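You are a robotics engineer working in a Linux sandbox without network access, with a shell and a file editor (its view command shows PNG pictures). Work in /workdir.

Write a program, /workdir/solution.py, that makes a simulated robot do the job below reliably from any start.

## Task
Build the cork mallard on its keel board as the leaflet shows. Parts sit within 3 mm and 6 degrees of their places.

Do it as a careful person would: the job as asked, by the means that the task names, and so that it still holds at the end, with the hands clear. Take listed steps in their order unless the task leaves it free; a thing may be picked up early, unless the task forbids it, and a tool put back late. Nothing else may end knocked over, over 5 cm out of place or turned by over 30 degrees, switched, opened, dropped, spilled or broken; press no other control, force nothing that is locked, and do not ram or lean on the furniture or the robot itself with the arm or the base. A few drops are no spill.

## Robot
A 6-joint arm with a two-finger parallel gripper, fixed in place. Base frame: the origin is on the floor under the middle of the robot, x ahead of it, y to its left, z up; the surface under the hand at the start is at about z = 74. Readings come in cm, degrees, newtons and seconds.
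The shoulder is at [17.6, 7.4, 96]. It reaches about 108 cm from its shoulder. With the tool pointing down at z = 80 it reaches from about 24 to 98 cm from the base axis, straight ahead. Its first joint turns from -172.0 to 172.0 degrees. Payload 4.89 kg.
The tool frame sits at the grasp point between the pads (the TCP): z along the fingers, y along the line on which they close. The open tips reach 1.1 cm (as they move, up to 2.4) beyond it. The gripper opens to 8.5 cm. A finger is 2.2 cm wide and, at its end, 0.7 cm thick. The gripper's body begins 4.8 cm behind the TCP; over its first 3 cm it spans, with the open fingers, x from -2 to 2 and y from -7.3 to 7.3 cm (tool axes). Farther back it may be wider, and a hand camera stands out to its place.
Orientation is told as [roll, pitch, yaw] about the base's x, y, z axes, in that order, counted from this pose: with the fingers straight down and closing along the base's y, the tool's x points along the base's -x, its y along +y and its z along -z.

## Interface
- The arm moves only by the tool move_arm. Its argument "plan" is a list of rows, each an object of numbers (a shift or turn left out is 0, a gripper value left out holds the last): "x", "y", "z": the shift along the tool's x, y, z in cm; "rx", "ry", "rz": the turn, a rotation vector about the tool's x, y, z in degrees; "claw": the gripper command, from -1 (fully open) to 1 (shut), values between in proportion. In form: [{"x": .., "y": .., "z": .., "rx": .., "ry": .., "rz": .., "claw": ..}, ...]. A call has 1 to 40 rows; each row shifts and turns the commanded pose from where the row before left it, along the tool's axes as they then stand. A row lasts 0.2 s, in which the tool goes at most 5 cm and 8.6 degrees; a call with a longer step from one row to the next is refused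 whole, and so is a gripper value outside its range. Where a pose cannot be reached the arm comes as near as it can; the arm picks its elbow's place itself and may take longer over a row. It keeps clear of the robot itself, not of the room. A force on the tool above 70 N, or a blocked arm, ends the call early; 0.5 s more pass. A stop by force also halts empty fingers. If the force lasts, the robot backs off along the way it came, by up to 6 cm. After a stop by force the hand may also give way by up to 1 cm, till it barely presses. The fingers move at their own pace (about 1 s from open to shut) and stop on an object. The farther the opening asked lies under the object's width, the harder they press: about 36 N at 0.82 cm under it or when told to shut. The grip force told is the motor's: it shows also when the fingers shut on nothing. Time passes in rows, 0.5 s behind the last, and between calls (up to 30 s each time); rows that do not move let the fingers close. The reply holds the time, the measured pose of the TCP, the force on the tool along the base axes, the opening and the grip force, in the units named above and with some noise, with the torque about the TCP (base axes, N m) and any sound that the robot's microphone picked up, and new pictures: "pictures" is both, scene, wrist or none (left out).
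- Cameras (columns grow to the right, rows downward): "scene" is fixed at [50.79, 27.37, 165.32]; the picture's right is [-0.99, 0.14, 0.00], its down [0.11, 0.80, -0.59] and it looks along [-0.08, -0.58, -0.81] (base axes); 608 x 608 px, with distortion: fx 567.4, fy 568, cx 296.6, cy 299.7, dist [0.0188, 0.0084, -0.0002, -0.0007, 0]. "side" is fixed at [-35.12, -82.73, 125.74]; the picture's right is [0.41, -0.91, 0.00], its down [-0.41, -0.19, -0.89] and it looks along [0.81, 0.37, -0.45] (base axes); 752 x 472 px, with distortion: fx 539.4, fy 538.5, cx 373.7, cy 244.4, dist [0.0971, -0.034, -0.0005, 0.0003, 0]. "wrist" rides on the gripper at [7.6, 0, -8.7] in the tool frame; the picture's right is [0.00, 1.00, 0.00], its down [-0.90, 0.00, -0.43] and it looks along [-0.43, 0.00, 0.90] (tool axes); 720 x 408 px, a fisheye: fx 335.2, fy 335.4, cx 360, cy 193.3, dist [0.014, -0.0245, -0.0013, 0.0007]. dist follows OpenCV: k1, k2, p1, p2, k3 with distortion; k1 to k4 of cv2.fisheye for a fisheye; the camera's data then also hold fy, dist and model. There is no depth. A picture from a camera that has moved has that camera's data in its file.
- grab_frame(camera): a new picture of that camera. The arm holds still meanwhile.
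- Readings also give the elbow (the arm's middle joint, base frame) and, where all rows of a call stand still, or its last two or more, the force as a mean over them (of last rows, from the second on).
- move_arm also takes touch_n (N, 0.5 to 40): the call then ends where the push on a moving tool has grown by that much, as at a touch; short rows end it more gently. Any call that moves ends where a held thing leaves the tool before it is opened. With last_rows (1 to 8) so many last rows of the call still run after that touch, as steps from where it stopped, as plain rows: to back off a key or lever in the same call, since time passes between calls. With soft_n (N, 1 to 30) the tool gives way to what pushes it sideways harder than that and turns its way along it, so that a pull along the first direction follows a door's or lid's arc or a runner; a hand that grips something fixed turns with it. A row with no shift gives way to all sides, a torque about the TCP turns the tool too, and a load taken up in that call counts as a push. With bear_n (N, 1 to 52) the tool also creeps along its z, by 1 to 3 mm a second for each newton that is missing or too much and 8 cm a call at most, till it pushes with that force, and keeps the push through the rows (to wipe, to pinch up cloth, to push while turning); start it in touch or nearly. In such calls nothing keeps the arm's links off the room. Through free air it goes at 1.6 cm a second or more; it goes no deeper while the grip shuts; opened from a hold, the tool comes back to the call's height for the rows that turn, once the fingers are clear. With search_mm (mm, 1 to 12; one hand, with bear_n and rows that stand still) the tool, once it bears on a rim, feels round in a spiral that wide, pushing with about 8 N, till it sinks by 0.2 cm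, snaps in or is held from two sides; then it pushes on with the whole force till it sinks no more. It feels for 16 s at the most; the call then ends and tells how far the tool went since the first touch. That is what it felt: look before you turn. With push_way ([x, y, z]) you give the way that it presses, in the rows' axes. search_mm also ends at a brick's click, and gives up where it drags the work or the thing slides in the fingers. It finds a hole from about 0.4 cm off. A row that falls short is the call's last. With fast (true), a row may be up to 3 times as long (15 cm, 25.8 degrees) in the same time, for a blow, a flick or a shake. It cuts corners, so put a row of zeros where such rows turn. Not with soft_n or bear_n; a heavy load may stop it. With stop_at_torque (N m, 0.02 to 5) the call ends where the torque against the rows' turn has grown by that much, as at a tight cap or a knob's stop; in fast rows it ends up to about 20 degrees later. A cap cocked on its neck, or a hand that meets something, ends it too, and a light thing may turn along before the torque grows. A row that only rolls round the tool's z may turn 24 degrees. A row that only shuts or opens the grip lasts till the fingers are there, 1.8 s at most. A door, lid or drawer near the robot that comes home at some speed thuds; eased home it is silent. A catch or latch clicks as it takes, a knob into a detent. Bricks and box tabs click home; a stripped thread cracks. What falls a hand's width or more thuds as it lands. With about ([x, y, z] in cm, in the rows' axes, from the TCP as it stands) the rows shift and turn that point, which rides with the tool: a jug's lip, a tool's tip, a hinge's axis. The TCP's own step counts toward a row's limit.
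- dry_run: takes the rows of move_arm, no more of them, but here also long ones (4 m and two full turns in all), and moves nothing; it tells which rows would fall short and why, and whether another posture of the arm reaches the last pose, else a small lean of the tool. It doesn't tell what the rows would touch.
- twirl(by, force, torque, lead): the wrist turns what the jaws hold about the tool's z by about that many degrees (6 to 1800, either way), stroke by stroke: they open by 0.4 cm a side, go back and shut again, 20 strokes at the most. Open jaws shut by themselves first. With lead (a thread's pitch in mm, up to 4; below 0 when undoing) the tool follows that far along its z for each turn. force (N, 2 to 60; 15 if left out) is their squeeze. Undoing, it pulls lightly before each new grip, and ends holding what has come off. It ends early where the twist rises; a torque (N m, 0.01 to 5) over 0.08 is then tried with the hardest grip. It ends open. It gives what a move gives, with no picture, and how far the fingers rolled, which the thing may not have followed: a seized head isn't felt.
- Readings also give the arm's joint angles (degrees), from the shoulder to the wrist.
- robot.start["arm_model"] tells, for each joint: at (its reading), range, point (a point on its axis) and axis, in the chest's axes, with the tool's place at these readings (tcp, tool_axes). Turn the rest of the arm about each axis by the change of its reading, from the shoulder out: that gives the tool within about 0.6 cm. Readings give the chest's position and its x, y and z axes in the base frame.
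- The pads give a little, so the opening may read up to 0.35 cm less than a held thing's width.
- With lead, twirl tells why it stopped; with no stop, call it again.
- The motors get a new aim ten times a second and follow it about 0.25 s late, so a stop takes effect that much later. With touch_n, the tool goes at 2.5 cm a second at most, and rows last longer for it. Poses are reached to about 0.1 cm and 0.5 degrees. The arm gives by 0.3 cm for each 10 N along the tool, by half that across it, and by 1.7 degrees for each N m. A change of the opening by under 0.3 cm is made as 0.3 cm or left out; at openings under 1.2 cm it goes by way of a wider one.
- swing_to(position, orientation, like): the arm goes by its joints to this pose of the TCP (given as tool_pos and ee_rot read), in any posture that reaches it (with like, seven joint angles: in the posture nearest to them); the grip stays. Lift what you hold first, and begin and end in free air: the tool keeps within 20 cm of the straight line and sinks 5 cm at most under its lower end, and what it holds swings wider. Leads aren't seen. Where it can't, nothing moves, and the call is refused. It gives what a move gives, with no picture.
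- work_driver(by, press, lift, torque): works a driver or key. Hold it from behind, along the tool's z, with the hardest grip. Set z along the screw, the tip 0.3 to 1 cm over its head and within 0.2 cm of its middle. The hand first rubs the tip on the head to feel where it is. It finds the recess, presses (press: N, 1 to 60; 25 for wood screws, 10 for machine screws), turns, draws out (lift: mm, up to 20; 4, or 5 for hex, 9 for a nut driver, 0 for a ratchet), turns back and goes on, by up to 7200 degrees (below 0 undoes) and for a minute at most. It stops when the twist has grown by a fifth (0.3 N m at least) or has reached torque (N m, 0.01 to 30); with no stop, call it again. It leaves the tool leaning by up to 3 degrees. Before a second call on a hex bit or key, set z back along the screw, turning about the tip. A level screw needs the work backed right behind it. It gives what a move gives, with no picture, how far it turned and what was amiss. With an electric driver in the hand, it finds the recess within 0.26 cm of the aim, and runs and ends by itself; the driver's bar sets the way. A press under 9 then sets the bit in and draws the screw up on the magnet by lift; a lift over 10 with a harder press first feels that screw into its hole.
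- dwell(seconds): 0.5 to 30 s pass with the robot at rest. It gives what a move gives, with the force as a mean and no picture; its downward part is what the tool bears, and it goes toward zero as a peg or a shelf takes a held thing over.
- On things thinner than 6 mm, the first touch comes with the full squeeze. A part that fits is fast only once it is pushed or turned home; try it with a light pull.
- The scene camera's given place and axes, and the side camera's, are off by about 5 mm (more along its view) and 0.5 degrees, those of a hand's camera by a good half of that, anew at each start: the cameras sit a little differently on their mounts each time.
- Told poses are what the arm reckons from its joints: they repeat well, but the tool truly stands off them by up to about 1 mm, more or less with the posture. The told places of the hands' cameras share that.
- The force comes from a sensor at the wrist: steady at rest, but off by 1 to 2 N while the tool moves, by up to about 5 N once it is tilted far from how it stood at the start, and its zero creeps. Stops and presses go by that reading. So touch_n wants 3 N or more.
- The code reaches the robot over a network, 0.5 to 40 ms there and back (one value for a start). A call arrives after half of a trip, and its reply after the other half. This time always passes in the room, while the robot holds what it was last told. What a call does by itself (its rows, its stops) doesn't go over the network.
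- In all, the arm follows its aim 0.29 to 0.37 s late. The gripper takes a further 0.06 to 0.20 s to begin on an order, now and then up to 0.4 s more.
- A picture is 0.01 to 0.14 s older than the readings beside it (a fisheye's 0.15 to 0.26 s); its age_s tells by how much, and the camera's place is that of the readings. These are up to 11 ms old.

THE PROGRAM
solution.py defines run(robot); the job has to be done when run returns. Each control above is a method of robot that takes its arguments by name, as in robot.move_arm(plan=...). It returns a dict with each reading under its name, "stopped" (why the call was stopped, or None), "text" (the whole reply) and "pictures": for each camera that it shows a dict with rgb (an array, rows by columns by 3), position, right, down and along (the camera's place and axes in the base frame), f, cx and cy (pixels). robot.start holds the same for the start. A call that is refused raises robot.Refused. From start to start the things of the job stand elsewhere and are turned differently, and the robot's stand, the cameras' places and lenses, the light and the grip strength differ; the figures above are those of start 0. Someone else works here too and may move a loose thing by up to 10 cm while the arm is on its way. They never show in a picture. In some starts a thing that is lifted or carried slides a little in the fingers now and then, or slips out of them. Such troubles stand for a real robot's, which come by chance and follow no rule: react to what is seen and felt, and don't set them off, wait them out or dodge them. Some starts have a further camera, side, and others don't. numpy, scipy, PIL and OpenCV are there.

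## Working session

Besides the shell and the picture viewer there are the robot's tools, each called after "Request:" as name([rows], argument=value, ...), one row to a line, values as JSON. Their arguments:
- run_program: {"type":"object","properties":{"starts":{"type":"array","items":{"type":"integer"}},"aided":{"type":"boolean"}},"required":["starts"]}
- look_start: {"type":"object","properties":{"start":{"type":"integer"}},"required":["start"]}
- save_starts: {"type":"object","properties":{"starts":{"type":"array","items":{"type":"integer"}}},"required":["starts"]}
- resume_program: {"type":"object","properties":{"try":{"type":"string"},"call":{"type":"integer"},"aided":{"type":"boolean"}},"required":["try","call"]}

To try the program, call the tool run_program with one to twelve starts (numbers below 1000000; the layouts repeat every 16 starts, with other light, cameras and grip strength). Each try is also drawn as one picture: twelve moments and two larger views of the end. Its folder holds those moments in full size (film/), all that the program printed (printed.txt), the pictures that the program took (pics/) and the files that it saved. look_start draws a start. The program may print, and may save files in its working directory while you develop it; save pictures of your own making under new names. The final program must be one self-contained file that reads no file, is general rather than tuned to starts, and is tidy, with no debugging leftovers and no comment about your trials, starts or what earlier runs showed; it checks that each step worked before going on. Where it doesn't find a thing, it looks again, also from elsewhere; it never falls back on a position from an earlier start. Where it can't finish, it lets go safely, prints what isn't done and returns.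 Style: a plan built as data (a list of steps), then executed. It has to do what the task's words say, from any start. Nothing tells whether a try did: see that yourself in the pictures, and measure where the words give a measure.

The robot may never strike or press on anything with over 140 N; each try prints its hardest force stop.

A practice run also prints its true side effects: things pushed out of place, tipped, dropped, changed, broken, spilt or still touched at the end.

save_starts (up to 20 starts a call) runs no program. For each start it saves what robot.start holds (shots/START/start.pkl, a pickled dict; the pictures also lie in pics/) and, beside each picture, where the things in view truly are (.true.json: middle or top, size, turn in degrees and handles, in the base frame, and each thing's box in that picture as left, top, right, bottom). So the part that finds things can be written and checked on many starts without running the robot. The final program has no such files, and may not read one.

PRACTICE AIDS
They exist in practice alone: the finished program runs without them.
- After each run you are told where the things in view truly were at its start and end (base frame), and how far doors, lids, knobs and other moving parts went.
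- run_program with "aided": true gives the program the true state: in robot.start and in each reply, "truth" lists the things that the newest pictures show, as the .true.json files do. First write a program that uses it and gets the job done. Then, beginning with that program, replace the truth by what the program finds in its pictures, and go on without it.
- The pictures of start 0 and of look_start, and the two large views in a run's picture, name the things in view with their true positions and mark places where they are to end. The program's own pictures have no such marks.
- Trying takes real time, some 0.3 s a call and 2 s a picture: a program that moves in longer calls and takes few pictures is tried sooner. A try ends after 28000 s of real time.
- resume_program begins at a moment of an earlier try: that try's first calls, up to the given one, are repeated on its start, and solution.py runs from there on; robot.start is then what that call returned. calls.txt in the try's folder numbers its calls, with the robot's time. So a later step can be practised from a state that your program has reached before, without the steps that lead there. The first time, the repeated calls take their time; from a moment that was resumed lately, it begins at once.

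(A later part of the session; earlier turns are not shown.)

```bash
cd /workdir; cat src/b_parts.py
```

```text
# ---------------------------------------------------------------- the kit

# Each part has x toward the duck's breast, z up and its underside at z = 0; the keel board has its top there.
POST_X, DOWEL_X, PEG_XS = 8.0, -8.0, (2.4, -2.6)
POST_TOP, DOWEL_TOP, PEG_TOP = 8.55, 6.06, 1.75
KEEL_HEIGHT = 4.2
LEAFLET_SPAN = (0.55, 26.64)  # the heights of its lower and upper edge


def pin(outline, x, height):
    slim = outline * (1 - 0.13 / np.abs(outline).max())
    return stack((outline + (x, 0), 0), (outline + (x, 0), height - 0.17), (slim + (x, 0), height))


def keel_shape():
    board = stack((egg(0.2, 12.27, 5.3), 0), (egg(0.2, 11.87, 5.0), -0.6))
    return Shape(Solid(board, LIGHT, LIGHT, keep=lambda at: at[:, 2] > -0.01),
                 Solid(pin(oblong(0.69, 0.69), POST_X, POST_TOP), ANY),
                 Solid(pin(circle(0.5), DOWEL_X, DOWEL_TOP), ANY),
                 *[Solid(pin(circle(0.4), x, PEG_TOP), SHADE) for x in PEG_XS])


def cradle_shape():
    return Shape(Solid(block((-11.8, -5.8, -KEEL_HEIGHT), (11.8, 5.8, 0.7 - KEEL_HEIGHT))),
                 Solid(block((-10.5, -4, -KEEL_HEIGHT), (10.5, 4, -0.6))))


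def on_card(xs, heights, behind=0.0):
    """Points of the leaflet, which leans back on its stand."""
    return np.array([(x, 0.573 * (z - 0.55) + behind, z) for x in xs for z in heights])


def leaflet_shape():
    card = np.concatenate([on_card((-21, 21), LEAFLET_SPAN, behind) for behind in (0, 0.1)])
    return Shape(Solid(card, (0.6, 0, 0)))


def stand_shape():
    return Shape(*[Solid(np.concatenate([on_card(xs, LEAFLET_SPAN), lattice(xs, (0, 19.5), [0])]))
                   for xs in itertools.pairwise(np.linspace(-21, 21, 5))])


def underside(mouth):
    return Rim(at_height(mouth[::-1], 0), ANY, ANY, -EZ)


def ring_shape(top, bottom, height, tone, notched=False):
    cavity = oblong(5.7, 2.8, 0.1, 1.4)
    pieces = [Solid(stack((top, height), (bottom, 0)), ANY, tone,
                    keep=lambda at: (at[:, 2] < 0.01) | (at[:, 0] > -9.5) | (not notched)),
              Rim(at_height(oblong(0.757, 0.757, POST_X), height)),
              Rim(at_height(circle(0.55, DOWEL_X), 0.76 if notched else height)),
              Rim(at_height(cavity, height), WARM),
              *[underside(mouth) for mouth in (oblong(0.757, 0.757, POST_X), circle(0.55, DOWEL_X), cavity)]]
    if notched:
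        pieces.append(Rim(at_height([(-10, -1.87), (-6.2, -1.87), (-6.2, 1.87), (-10, 1.87)], height), closed=False))
    return Shape(*pieces, hollow=Solid(stack((cavity, -1), (cavity, 3))))


def back_shape():
    shelf = egg(-0.28, 10.21, 4.18)
    side_view = ((2.4, 1.1, 2.0), (1.5, 1.1, 3.5), (-4.5, 1.1, 3.5), (-4.5, 1.1, 2.0), (-8.8, 0.3, 3.3), (-8, 0.45, 2))
    ridge = [(x, side * half, z) for side in (-1, 1) for x, half, z in side_view]
    return Shape(Solid(stack((egg(0.2, 11.41, 4.91), 0), (shelf, 0.94)), ANY, keep=lambda at: at[:, 2] < 0.01),
                 Rim(at_height(oblong(0.75, 0.75, POST_X), 0.94)), underside(oblong(0.75, 0.75, POST_X)),
                 Rim(at_height(shelf[np.r_[10:-12:-1]], 0.94), closed=False),
                 Solid(stack((shelf[11:-11], 0.94), (egg(-1.6, 7.0, 2.6)[5:-5], 1.9))), Solid(ridge))


def tail_shape():
    half = np.array([(1.61, 1.8), (-5.18, 1.8), (-6.48, 1.55), (-7.4, 1.0), (-7.79, 0.4)])
    outline = np.concatenate([half, half[::-1] * (1, -1)])
    return Shape(Solid(stack((outline, 0), (outline, 1.0)), LIGHT, LIGHT), Rim(at_height(circle(0.545), 1.0)),
                 underside(circle(0.545)), Solid(block((-5.7, -0.36, 1.0), (-3.8, 0.36, 3.0))))


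def disc_shape(radius, height, hole, tone):
    return Shape(Solid(stack((circle(radius), 0), (circle(radius), height)), tone, LIGHT), Rim(at_height(hole, height)))


def head_shape():
    along = np.concatenate([np.sin(np.linspace(-1.5, 0, 10)), np.linspace(0.13, 0.89, 7)])
    skull = stack(*[(circle((1 - abs(x) ** 2.2) ** (1 / 2.2), count=28), x) for x in along])
    socket = np.column_stack([np.full(4, 3.42), oblong(0.64, 0.42) + (0, 3.445)])
    return Shape(Solid(skull[:, [2, 0, 1]] * (2.9, 2.03, 2.15) + (0.84, 0, 3.81), ANY),
                 Solid(stack((circle(1.85), 0), (circle(1.7), 3.0)), ANY, keep=lambda at: at[:, 2] < 2.5),
                 Rim(socket, (0, 1.5, 0), (0, 1.5, 0), EX),
                 *[Solid(ball((1.925, side * 1.72, 4.49), 0.27), (0.3, -1.2, 0)) for side in (-1, 1)])


def bill_shape():
    sections = ((0, 1.0, 1.82), (2.0, 1.06, 1.09), (3.37, 0.99, 0.65), (3.93, 0.51, 0.47))
    body = [(x, side * (half - cut), z) for x, half, top in sections for side in (-1, 1)
            for z, cut in ((0.12, 0.08), (0.2, 0), (top - 0.08, 0), (top, 0.08))]
    tenon = [(x, side * (0.6 - cut), 0.876 + level * (0.38 - cut)) for x, cut in ((0, 0), (-1.38, 0), (-1.5, 0.12))
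             for side in (-1, 1) for level in (-1, 1)]
    return Shape(Solid(body, (1, 0, -0.4)), Solid(tenon, (1, 0, -0.4), LIGHT, keep=lambda at: at[:, 0] < -0.01))


class Grip(NamedTuple):
    """A line on which the fingers can close: the tool's axes at its middle, the part's width along it, how far
    the fingertips go past it, and how far they stay above the table."""
    frame: np.ndarray
    width: float
    depth: float
    clearance: float = 0.12


def grips(spots, width, depth, headings=(180, 0), **options):
    return [Grip(hand_at(*spot, heading), width, depth, **options) for spot in spots for heading in headings]


def face_grips(spots, width, depth):
    """Grips that close on the top and the underside."""
    return [Grip(pose(spot, (side * 90, 0, 0)), width, depth) for spot in spots for side in (-1, 1)]


@dataclass(eq=False)
class Kind:
    name: str
    shape: Shape
    colours: dict = None  # points of the part by the colour that shows there, its main colour first
    grips: list = ()  # those by which it is fitted
    spare_grips: list = ()  # those by which it is only moved or set upright
    turns: tuple = (0,)  # turns about z that leave it the same
    doubts: tuple = (0, 180)  # turns about z that only its edges tell apart
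    topples: tuple = ()  # its directions that can point down after a fall
    rights_from: float = 0.0  # the steepest tilt from which it is let fall flat
    reversible: bool = False  # its top and its underside are alike
    blot: tuple = ()  # points of a dark mark that tells its top from its underside
    levers: list = ()  # where a finger tips it off its ridge when it is upside down, each with the move that it makes

    @property
    def large(self):
        return self.shape.radius > 10

    @cached_property
    def marks(self):
        return np.concatenate(list(self.colours.values()))

    @cached_property
    def credits(self):
        return np.array([likeness(colour) for colour, points in self.colours.items() for _ in points])

    @cached_property
    def looks(self):
        """For each label of a picture, how well it goes with this kind; the large ones are painted in many colours."""
        own = [likeness(colour) for colour in self.colours or ["wood"] if colour != "table"]
        return np.maximum(np.max(own, 0), (0.5 if self.large else 0.1) * (1 - likeness("table")))

    def nudged(self, places, nudges):
        """The places shifted, and turned about the part's middle, by six numbers each."""
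        middles = apply_each(places, self.shape.middle[None])[..., 0, :]
        return pose(middles + nudges[..., :3], nudges[..., 3:]) @ pose(-middles) @ places

    @cached_property
    def rests(self):
        """The poses in which it can lie, upright first: its lowest point at z = 0, its middle over the origin."""
        turns = pose(turn=[turn_between(down, -EZ) for down in [-EZ, *self.topples]])
        heights = apply_each(turns, self.shape.skin)[..., 2].min(1)
        return pose(-np.column_stack([(turns[:, :2, :3] @ self.shape.middle), heights])) @ turns


def ring(name, colour, shape, wall, width, grip_x):
    top = np.concatenate([egg(0.1, shape.high[0] - 2.3, wall + 0.1, 24), oblong(6.5, 1.8)])
    return Kind(name, shape, {colour: at_height(top, 1.75), "table": lattice((-3, 0, 3), (-0.8, 0.8), [0.9])},
                [grip for x, heading in ((grip_x, 180), (-grip_x, 0))
                 for grip in grips([(x, wall, 1.0), (x, -wall, 1.0)], width, 0.7, [heading])],
                grips([(x, side * (wall + 0.025 * x - 0.1), 1.0) for x in (-3, 3) for side in (-1, 1)], width, 0.7)
                + face_grips([(x, side * (wall - 0.1 * abs(x)), 0.88) for x in (0, 6, -6) for side in (-1, 1)]
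                             + [(10.4, 0, 0.88)], 1.75, 0.7),
                topples=[EZ], rights_from=75)


KEEL = Kind("keel board", keel_shape(), {"pale": stack((egg(0.2, 11.3, 4.6, 24), 0), (egg(0.2, 5.5, 2, 8), 0))})
CRADLE = Kind("cradle", cradle_shape())
LEAFLET = Kind("leaflet", leaflet_shape(),
               {"white": on_card((-20.5, -19, -15, -9, -3, 3, 9, 15, 19, 20.5), (1.1, 2.5, 6, 11, 18, 25)),
                "table": np.concatenate([lattice(np.linspace(-24, 24, 13), (-1.5, -3), [0.55]),
                                         on_card((-25, -22.5, 22.5, 25), (0.55, 2, 4, 6))])}, doubts=(0,))
STAND = Kind("leaflet's stand", stand_shape(), dict.fromkeys(PALETTE, ()))  # the card is printed in all colours
WEIGHT = Kind("ballast weight", disc_shape(1.7, 1.38, circle(0.45), ANY),
              {"grey": stack((circle(1.3, count=10), 1.2), (circle(1.2, count=6), 0.4))},
              grips([(0, 0, 0.75)], 3.4, 0.5, [0]), face_grips([(0.6, 0, 0.69)], 1.38, 0.6),
              turns=tuple(range(0, 360, 30)), doubts=(0,),
              topples=[EY], rights_from=45, reversible=True)
TAN_RING = ring("tan cork ring", "tan", ring_shape(egg(0.2, 12.99, 5.6), egg(0, 12.2, 5.25), 1.8, WARM), 4.2, 2.8, 0)
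DARK_RING = ring("dark cork ring", "brown", ring_shape(egg(0.18, 12.77, 5.51), egg(0.2, 12.95, 5.6), 1.75, ANY),
                 4.2, 2.8, 0.5)
NOTCHED_RING = ring("notched cork ring", "tan",
                    ring_shape(egg(0.05, 11.51, 4.9), egg(0.17, 12.92, 5.48), 1.75, WARM, True), 4.05, 2.6, 0.5)
TAIL = Kind("tail board", tail_shape(),
            {"white": np.concatenate([lattice((1.2, -1, -3, -5.5), (-1.35, 1.35), (0.3, 0.8)),
                                      lattice((-1.6, -7.1), (-0.4, 0.4), [0.6])])},
            grips([(-4.9, 0, 0.6)], 3.6, 0.4),
            grips([(x, 0, 0.6) for x in (0.3, -2.5)], 3.6, 0.4)
            + face_grips([(-1.8, -0.8, 0.5), (-1.8, 0.8, 0.5), (0.6, 0, 0.5)], 1.0, 0.6)
            + grips([(-4.7, 0, 2.1)], 0.72, 0.6),
            topples=[EY, -EY, (0, 0.81, 0.58), (0, -0.81, 0.58), (0.35, 0, 0.94)], rights_from=55,
            blot=((-5.0, 0, 1.5), (-4.5, 0, 1.5), (-4.75, 0, 2.0)))
BACK = Kind("cork back", back_shape(),
            {"brown": stack((egg(0, 10.4, 4.1, 24)[5:-5], 0.6), (egg(-1, 5, 1.8, 8), 1.5)),
             "tan": lattice((6.3, 7.2, 8.2), (-1.6, 1.6), [0.94])},
            grips([(0.3, 0, 2.9)], 2.45, 0.6, [180]) + grips([(-0.5, 0, 2.9)], 2.45, 0.6, [0]),
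            grips([(-2.5, 0, 2.9)], 2.45, 0.6)
            + face_grips([(x, y, 1.75) for x in (0, -3) for y in (-0.4, 0.4)], 3.5, 0.5)
            + face_grips([(8.3, -1.9, 0.47), (8.3, 1.9, 0.47)], 0.94, 0.7),
            topples=[(0, 0.62, 0.78), (0, -0.62, 0.78), EZ], rights_from=55,
            levers=[((-1, side * 3.9, 0), turn_about((0, side * 1.1, 3.5), side * 38 * EX)) for side in (-1, 1)])
COLLAR = Kind("neck collar", disc_shape(1.96, 0.92, oblong(0.755, 0.755), LIGHT),
              {"white": stack((circle(1.55, count=12), 0.7), (circle(1.5, count=6), 0.25))},
              grips([(0, 0, 0.55)], 3.92, 0.35, [0]),
              grips([(0, 0, 0.55)], 3.92, 0.35, (22, 45, 68)) + face_grips([(0.9, 0, 0.46)], 0.92, 0.7),
              turns=(0, 90, 180, 270), doubts=(0, 30, 60), topples=[EY, EX + EY], rights_from=45, reversible=True)
HEAD = Kind("mallard head", head_shape(),
            {"green": stack((circle(1.45, count=8), 0.35), (circle(1.4, count=4), 1.6), (egg(0.7, 2.3, 1.6, 8), 3.8),
                            (circle(0.9, 0.8, 4), 5.3))},
            grips([(1.0, 0, 3.8)], 3.95, 1.2),
            grips([(0.68, 0, 3.8)], 5.48, 1.0, (90, 270)) + face_grips([(0.75, 0, 2.98)], 5.95, 0.8),
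            topples=[(0, 1, -0.05), (0, -1, -0.05), (1, 0, -0.56), EX, -EX], rights_from=8)
BILL = Kind("bill", bill_shape(),
            {"yellow": np.concatenate([lattice([0.35], (-0.65, 0.65), (0.45, 1.4)),
                                       lattice([1.7], (-0.7, 0.7), (0.4, 0.9)),
                                       lattice([3.1], (-0.65, 0.65), [0.4]),
                                       [(3.6, 0, 0.3), (1, 0, 0.8), (2.4, 0, 0.5)]]),
             "pale": lattice([-1.1], (-0.25, 0.25), [0.88])},
            grips([(1.6, 0, 0.75)], 2.1, 0.45),
            grips([(0.7, 0, 0.85)], 2.05, 0.5) + grips([(1.2, 0, 0.3)], 5.43, 0.38, (90, 270), clearance=-0.08),
            topples=[EY, -EY, (0.33, 0, 0.94)], rights_from=68)


@dataclass(eq=False)
class Thing:
    """Something of that kind at a place; 'quality' tells how well the pictures bear it out."""
    kind: Kind
    place: np.ndarray
    quality: float = 0.0

    @property
    def lost(self):
        return self.quality == 0

    @property
    def middle(self):
        return apply(self.place, self.kind.shape.middle)

    @property
    def tilt(self):
        return angle_between(self.place[:3, 2], EZ)

    @property
    def heights(self):
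        return apply(self.place, self.kind.shape.corners)[:, 2]


def best_first(things, least=0.0):
    return sorted((thing for thing in things if thing.quality >= least), key=lambda thing: -thing.quality)
```

```bash
cd /workdir; cat src/j_build.py
```

```text
# ---------------------------------------------------------------- building

class Builder(Worker):
    """Carries out the steps of a plan."""

    TRIES = 20
    # How freely a part shifts and turns in the fingers, in the tool's axes: lying flat on the pads, and not so.
    SLIDING = (0.05, 0.03, 0.12, 0.5, 1.5, 0.5)
    TUMBLING = (0.3, 0.3, 0.3, 4, 4, 4)
    # Where to seek a load whose fit has fallen under a share of what it was: the share, the freedom, and the poses.
    SLIPS = [(0.8, SLIDING, [pose(0.4 * slide, swing * EY) for slide in (0 * EX, EZ, EX, -EX)
                             for swing in (0, -5, 5, -11, 11)]),
             (0.8, (*SLIDING[:5], 6), spins(range(-45, 45, 15))),
             (0.55, TUMBLING, [pose(slide * EZ, tilt * EX) for slide in (0.4, 0.9) for tilt in (-14, -7, 7, 14)])]
    # Small shifts to try in turn where a hole doesn't take its pin; a part that is on one pin turns about it.
    NUDGES = [(0, 0), (0, 0), (-0.13, 0), (0, 0.13), (0, -0.13), (0.13, 0), (-0.18, 0.18), (0.18, -0.18),
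              (-0.18, -0.18), (0.18, 0.18)]

    def __init__(self, robot, plan):
        super().__init__(robot, plan)
        self.failed = []  # poses of the hand that came to nothing
        self.false_leads = []  # spots where a part seemed to be and wasn't

    def persist(self, name, tries, action, *arguments):
        """Repeat an action till it runs through without trouble; False if it never does."""
        for _ in range(tries):
            try:
                action(*arguments)
                return True
            except (Trouble, self.robot.Refused) as trouble:
                print(f"{name}: {trouble}")
        return False

    def carry_out(self):
        """Do the steps in their order, as far as they can be done, and leave the hand empty and clear."""
        bench, tries = self.bench, Counter()
        if self.persist("finding the kit", 3, self.get_bearings):
            for step in bench.steps_left:
                self.persist(step.kind.name, 5, self.plan_ahead, step)
            while bench.steps_left and tries[len(bench.steps_left)] < self.TRIES:
                tries[len(bench.steps_left)] += 1
                self.persist(bench.steps_left[0].kind.name, 1, self.try_next_step)
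        if not self.persist("letting go", 3, self.empty_hand) and self.load:
            self.persist("letting go", 1, self.lower_and_let_go)
        self.persist("clearing away", 2, self.stand_clear)

    def chooser(self, step, *movable):
        return Chooser(self.arm, self.bench, step, movable, self.failed)

    def chooser_when_due(self, step, *movable):
        return Chooser(self.arm, self.bench.when_due(step.kind), step, movable, self.failed)

    def plan_ahead(self, step):
        """Move a small part away now, if the duck beside it will be too high to take it by the time that it is due."""
        def hemmed_in(part):
            return not self.chooser_when_due(step, *self.bench.loose).fitting_grasp(part)

        self.empty_hand()
        guess = self.bench.next_part(step.kind)
        if guess and not step.kind.large and (guess.lost or hemmed_in(guess)) and hemmed_in(part := self.locate(step)):
            self.lay_ready(step, part)

    def try_next_step(self):
        """Put right what the last try has left, and try the next step."""
        self.empty_hand()
        step = self.bench.steps_left[0]
        part = self.locate(step)
        if self.duck_in_doubt and not self.bench.lies_on_duck(part):
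            self.check_duck()
        else:
            self.fit(step, part)

    def fit(self, step, part):
        """One try at a step, till the part is seen in its place. One that has fallen into it is pushed home."""
        if self.duck_in_doubt or not self.sits(part, step):
            grasp = self.chooser(step, part).fitting_grasp(part)
            if not grasp:
                self.lay_ready(step, part)
                raise Trouble("it had to be laid ready first")
            self.pick(grasp)
            self.insert(step)
            self.let_go()
            self.arm.set_opening(FULL_OPENING)
            seen = self.finder([self.arm.view()]).at_seat(part.kind, self.nearest_seat(part, step))
            if not self.sits(seen, step):
                part.quality = 0.0
                raise Trouble("it isn't seen in its place")
            part.place = seen.place
        seat = self.nearest_seat(part, step)
        part.place = seat @ flat(0, 0, 0, yaw_of(inverse(seat) @ part.place))
        self.bench.add_to_duck(part)
        print(f"{part.kind.name}: in its place")

    def nearest_seat(self, part, step):
        return min(self.bench.seats(step), key=lambda seat: norm(turn_of(inverse(seat) @ part.place)))

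    def sits(self, part, step):
        """Whether the part is seen at its seat; it can't truly lie deeper than that, though it may seem to."""
        off = inverse(self.nearest_seat(part, step)) @ part.place
        miss = apply(off, part.kind.shape.middle) - part.kind.shape.middle
        miss -= np.clip(miss @ step.way, 0, 0.2) * step.way
        return part.quality > 0.35 and norm(miss) < 0.28 and norm(turn_of(off) * (1, 1, part.kind is not WEIGHT)) < 5

    # ---- finding the part

    def locate(self, step):
        """A part for the step, measured from close by; it may have been moved since it was last seen."""
        bench, kind = self.bench, step.kind
        for _ in range(3):
            listed = bench.next_part(kind)
            guess = listed if listed and not listed.lost else self.search_for(step, listed)
            if self.sits(guess, step):
                return guess
            guess.quality = 0.0
            chooser = self.chooser(step, guess)
            grasp = bench.stands_flat(guess) and (chooser.fitting_grasp(guess) or chooser.fetching_grasp(guess))
            if grasp:
                finder = self.finder([self.look_from(backed_off(grasp.tool, LOOK_BACK))])
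                finds = finder.search(kind, bench.top, cells_near(guess.middle, 12), most=2)
                finds.append(finder.refine(kind, bench.set_flat(guess), (1, 1, 0, 0, 0, 8)))
            else:
                views = self.look_round(guess.middle, 7 + 0.6 * kind.shape.radius)
                cells = cells_near(guess.middle, 3 + kind.shape.radius)
                finds = Hunt(kind, views, self.mount, bench).search(cells, guess)
            finds = best_first(finds, 0.45)
            bench.take_in(finds)
            for part in finds:
                if part in bench.loose and norm(part.middle - guess.middle) < 2.5:
                    return part
            self.false_leads.append(guess.middle)
            guess.place = (listed or guess).place
        raise Trouble("it wasn't found where it seemed to be")

    def search_for(self, step, lost):
        """Seek a part that may lie any way: round where it was lost, then over the whole table."""
        def promising(find):
            tried = any(norm(find.middle - lead) < kind.shape.radius for lead in self.false_leads)
            return find.quality > (0.5 if tried else 0.3)

        bench, kind = self.bench, step.kind
        for spots in [None] * bool(lost) + self.SURVEYS:
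            if spots:
                views, cells = self.survey(bench.built[0].middle, spots), distances_from(bench.cells) < 20
            else:
                views, cells = self.look_round(bench.ground_below(lost.middle) + EZ, 18), cells_near(lost.middle, 25)
            self.take_stock(views, but=kind)
            seated = best_first([self.finder(views).at_seat(kind, bench.seats(step)[0])], 0.5)
            bench.take_in([*seated, *filter(promising, Hunt(kind, views, self.mount, bench).search(cells))])
            part = bench.next_part(kind)
            if part and not part.lost:
                return next((thing for thing in bench.loose if thing.kind is kind and self.sits(thing, step)), part)
        self.false_leads.clear()
        raise Trouble("it wasn't found")

    # ---- taking and leaving

    def lay_ready(self, step, part):
        """Bring a part that can't be fitted from where it lies into the open, and more upright."""
        choosers = self.chooser(step, part), self.chooser(step, *self.bench.loose)
        for chooser in choosers:
            if grasp := chooser.fetching_grasp(part):
                self.pick(grasp)
                self.empty_hand()
                return
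            if push := chooser.tipping_push(part):
                self.shove(part, push)
                return
        push = choosers[0].sliding_push(part) or choosers[1].sliding_push(part)
        if not push:
            raise Trouble("there is no room to take it")
        self.shove(part, push)

    def shove(self, part, push):
        self.arm.set_opening(0)
        self.failed.append(push.first)
        self.travel(backed_off(push.first, APPROACH))
        part.quality = 0.0
        self.move(push.first, push.last, stride=0.2, touch_n=10)
        self.withdraw(leeway(part.kind))

    def pick(self, grasp):
        arm, part = self.arm, grasp.load.part
        arm.set_opening(grasp.load.width + GRIP_PLAY)
        self.failed.append(grasp.tool)
        self.travel(backed_off(grasp.tool, APPROACH))
        arrived = self.move(grasp.tool, stride=0.5, touch_n=6)
        if arrived:
            arm.set_opening(0)
        if not arrived or abs(arm.opening - grasp.load.width) > min(0.7, grasp.load.width / 2):
            part.quality = 0.0
            arm.set_opening(grasp.load.width + GRIP_PLAY)
            self.withdraw()
            raise Trouble("the fingers didn't close on it" if arrived else "the fingers met something")
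        self.failed.pop()
        self.load = grasp.load._replace(hold=inverse(arm.tool) @ part.place, width=arm.opening)
        self.gauge_load()

    def load_view(self):
        view = self.arm.view()
        self.watch_load()
        return view

    def fit_load(self, view, spread, slip=np.eye(4)):
        """Fit the load to the view, beginning at that slip from where it is thought to be."""
        load = self.load
        pivot = view.tool @ pose((0, 0, tip_reach(load.width) - load.depth))
        start = Thing(load.part.kind, pivot @ slip @ inverse(pivot) @ view.tool @ load.hold)
        screens = higher_than(start, self.bench.built)
        return fit_shape(start.kind.shape, start.place, [view], self.mount, spread, pivot, screens)

    def gauge_load(self):
        """Measure the load as it was gripped. If it stands on the table its tilt is known, and that shows by how
        much later pictures of it will be off."""
        part, view = self.load.part, self.load_view()
        if self.bench.stands_flat(part):
            pivot = pose(view.tool[:3, 3])
            fit = fit_shape(part.kind.shape, part.place, [view], self.mount, (0.2, 0.2, 0, 0, 0, 3), pivot)
            if fit.score > 0.5:
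                self.load = self.load._replace(hold=inverse(view.tool) @ fit.place)
                free = self.fit_load(view, self.SLIDING)
                self.load = self.load._replace(bias=inverse(fit.place) @ free.place, score=free.score)
                return
        self.measure_load(view, self.TUMBLING)

    def measure_load(self, view=None, spread=SLIDING):
        """See whether and how the load has slid, swung or rolled in the fingers."""
        view = view or self.load_view()
        fit = self.fit_load(view, spread)
        for share, freedom, slips in self.SLIPS:
            if fit.score < share * self.load.score:
                other = max((self.fit_load(view, np.maximum(spread, freedom), slip) for slip in slips),
                            key=lambda one: one.score)
                fit = other if other.score > fit.score + 0.08 else fit
        if fit.score < 0.35:
            raise Trouble("it can't be made out in the fingers")
        self.load = self.load._replace(hold=inverse(view.tool) @ fit.place @ inverse(self.load.bias))

    def let_go(self, distance=LOOK_BACK):
        load, self.load = self.load, None
        load.part.place = self.arm.tool @ load.hold
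        self.arm.set_opening(self.arm.opening + RELEASE_PLAY)
        self.withdraw(distance)

    def empty_hand(self):
        """Put the load, if any, down on the table, as ready for its step as its hold allows."""
        if not self.load:
            return
        part = self.load.part
        landing = self.chooser_when_due(self.bench.step_for(part.kind), part).landing(self.load)
        if not landing:
            self.lower_and_let_go()
            return
        self.failed.append(landing.tool)
        self.travel(shifted(landing.tool, APPROACH * EZ))
        self.failed.pop()
        self.move(shifted(landing.tool, EZ), stride=1.0, touch_n=6)
        self.move(landing.tool, stride=0.25, touch_n=4)
        self.let_go(leeway(part.kind))
        if not self.bench.stands_flat(part):
            part.place, part.quality = landing.place, 0.0

    def lower_and_let_go(self):
        """Leave the load on whatever is below it."""
        part, arm = self.load.part, self.arm
        height = max(self.room().height(arm.aim, arm.opening, self.load), 0)
        self.move(shifted(arm.aim, -height * EZ), stride=0.3, touch_n=4)
        self.let_go()
        part.quality = 0.0

    def stand_clear(self):
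        height = self.bench.top + self.SURVEY_HEIGHT - self.arm.aim[2, 3]
        self.travel(self.arm.within_reach(shifted(self.arm.aim, EZ * max(height, 0))))

    # ---- fitting

    def insert(self, step):
        """Ease the load onto its pins, one after the other, and on to its seat."""
        seat = self.nearest_seat(Thing(step.kind, self.held), step)
        first = step.holes[0]
        if not self.is_threaded(step, seat, first):
            if self.duck_in_doubt:
                raise Trouble("it is put aside till the duck has been checked")
            seat = self.chooser(step, self.load.part).best_seat(self.load)
            if seat is None:
                raise Trouble("it can't be fitted as it is held")
            self.travel(seat @ pose(-(first.mouth + HOVER) * step.way) @ inverse(self.load.hold))
            self.measure_load()
        try:
            for hole in step.holes:
                if not self.is_threaded(step, seat, hole):
                    seat = self.thread(step, seat, hole)
            self.push_home(step, seat)
            self.duck_in_doubt = False
        except Trouble:
            if self.load:
                self.duck_in_doubt = True
                self.advance(step, seat, first.at, first.mouth + HOVER, stride=0.5)
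            raise

    @property
    def held(self):
        return self.arm.tool @ self.load.hold

    def offset(self, step, seat, point):
        """How far that point of the load is from where it belongs: along its way, and across it."""
        miss = point - apply(inverse(seat) @ self.held, point)
        return miss @ step.way, norm(np.cross(miss, step.way))

    def is_threaded(self, step, seat, hole):
        along, across = self.offset(step, seat, hole.at)
        return -0.6 < along < hole.mouth - 0.3 and across < 0.5

    def advance(self, step, seat, point, distance, **options):
        """Move along the way till that point is so far from its seat; False if it touched something."""
        way = seat[:3, :3] @ step.way
        return self.move(shifted(self.arm.aim, (self.offset(step, seat, point)[0] - distance) * way), **options)

    def line_up(self, step, seat, point):
        """Turn and shift the load across its way till it is in line with the seat; that point keeps its distance."""
        if not self.chooser(step, self.load.part).can_fit(self.load):
            raise Trouble("it has slid too far in the fingers")
        wanted = seat @ pose(-self.offset(step, seat, point)[0] * step.way)
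        for _ in range(3):
            if (max(self.offset(step, seat, hole.at)[1] for hole in step.holes) < 0.06
                    and norm(turn_of(inverse(seat) @ self.held)) < 0.8):
                break
            self.move(wanted @ inverse(self.held) @ self.arm.aim, stride=0.3, touch_n=6)

    def thread(self, step, seat, hole):
        """Get the hole just onto its pin; returns the seat as it was felt."""
        first = np.array(step.holes[0].at)
        for ahead, aside in self.NUDGES:
            if hole is step.holes[0]:
                tried = seat @ pose(ahead * np.cross(step.way, EY) + aside * EY)
            else:
                tried = seat @ turn_about(first, np.degrees(aside / max(norm(hole.at - first), 7)) * EZ)
            self.advance(step, tried, hole.at, hole.mouth + 0.5, stride=0.3, touch_n=6)
            self.line_up(step, tried, hole.at)
            self.advance(step, tried, hole.at, hole.mouth - 0.55, stride=0.15, touch_n=5)
            self.measure_load()
            if self.is_threaded(step, tried, hole):
                return tried
        raise Trouble("it doesn't go onto its pin")

    def push_home(self, step, seat):
        """Push the threaded load on till it is felt to rest; it may hang on its pins at first."""
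        point = np.mean([hole.at for hole in step.holes], 0)
        for _ in range(3):
            self.advance(step, seat, point, 0.35, stride=0.3, touch_n=6)
            if self.advance(step, seat, point, -0.5, stride=0.1, touch_n=4):
                raise Trouble("its seat isn't felt")
            self.measure_load()
            left = self.offset(step, seat, point)[0]
            if left < 0.22:
                return
            self.advance(step, seat, point, left + 0.2, stride=0.3)
            self.line_up(step, seat, point)
        if left > 0.4:
            raise Trouble("it doesn't go home")


def run(robot):
    builder = Builder(robot, PLAN)
    builder.carry_out()
    left = [step.kind.name for step in builder.bench.steps_left]
    print("Not fitted: " + ", ".join(left) if left else "The mallard is built.")
```

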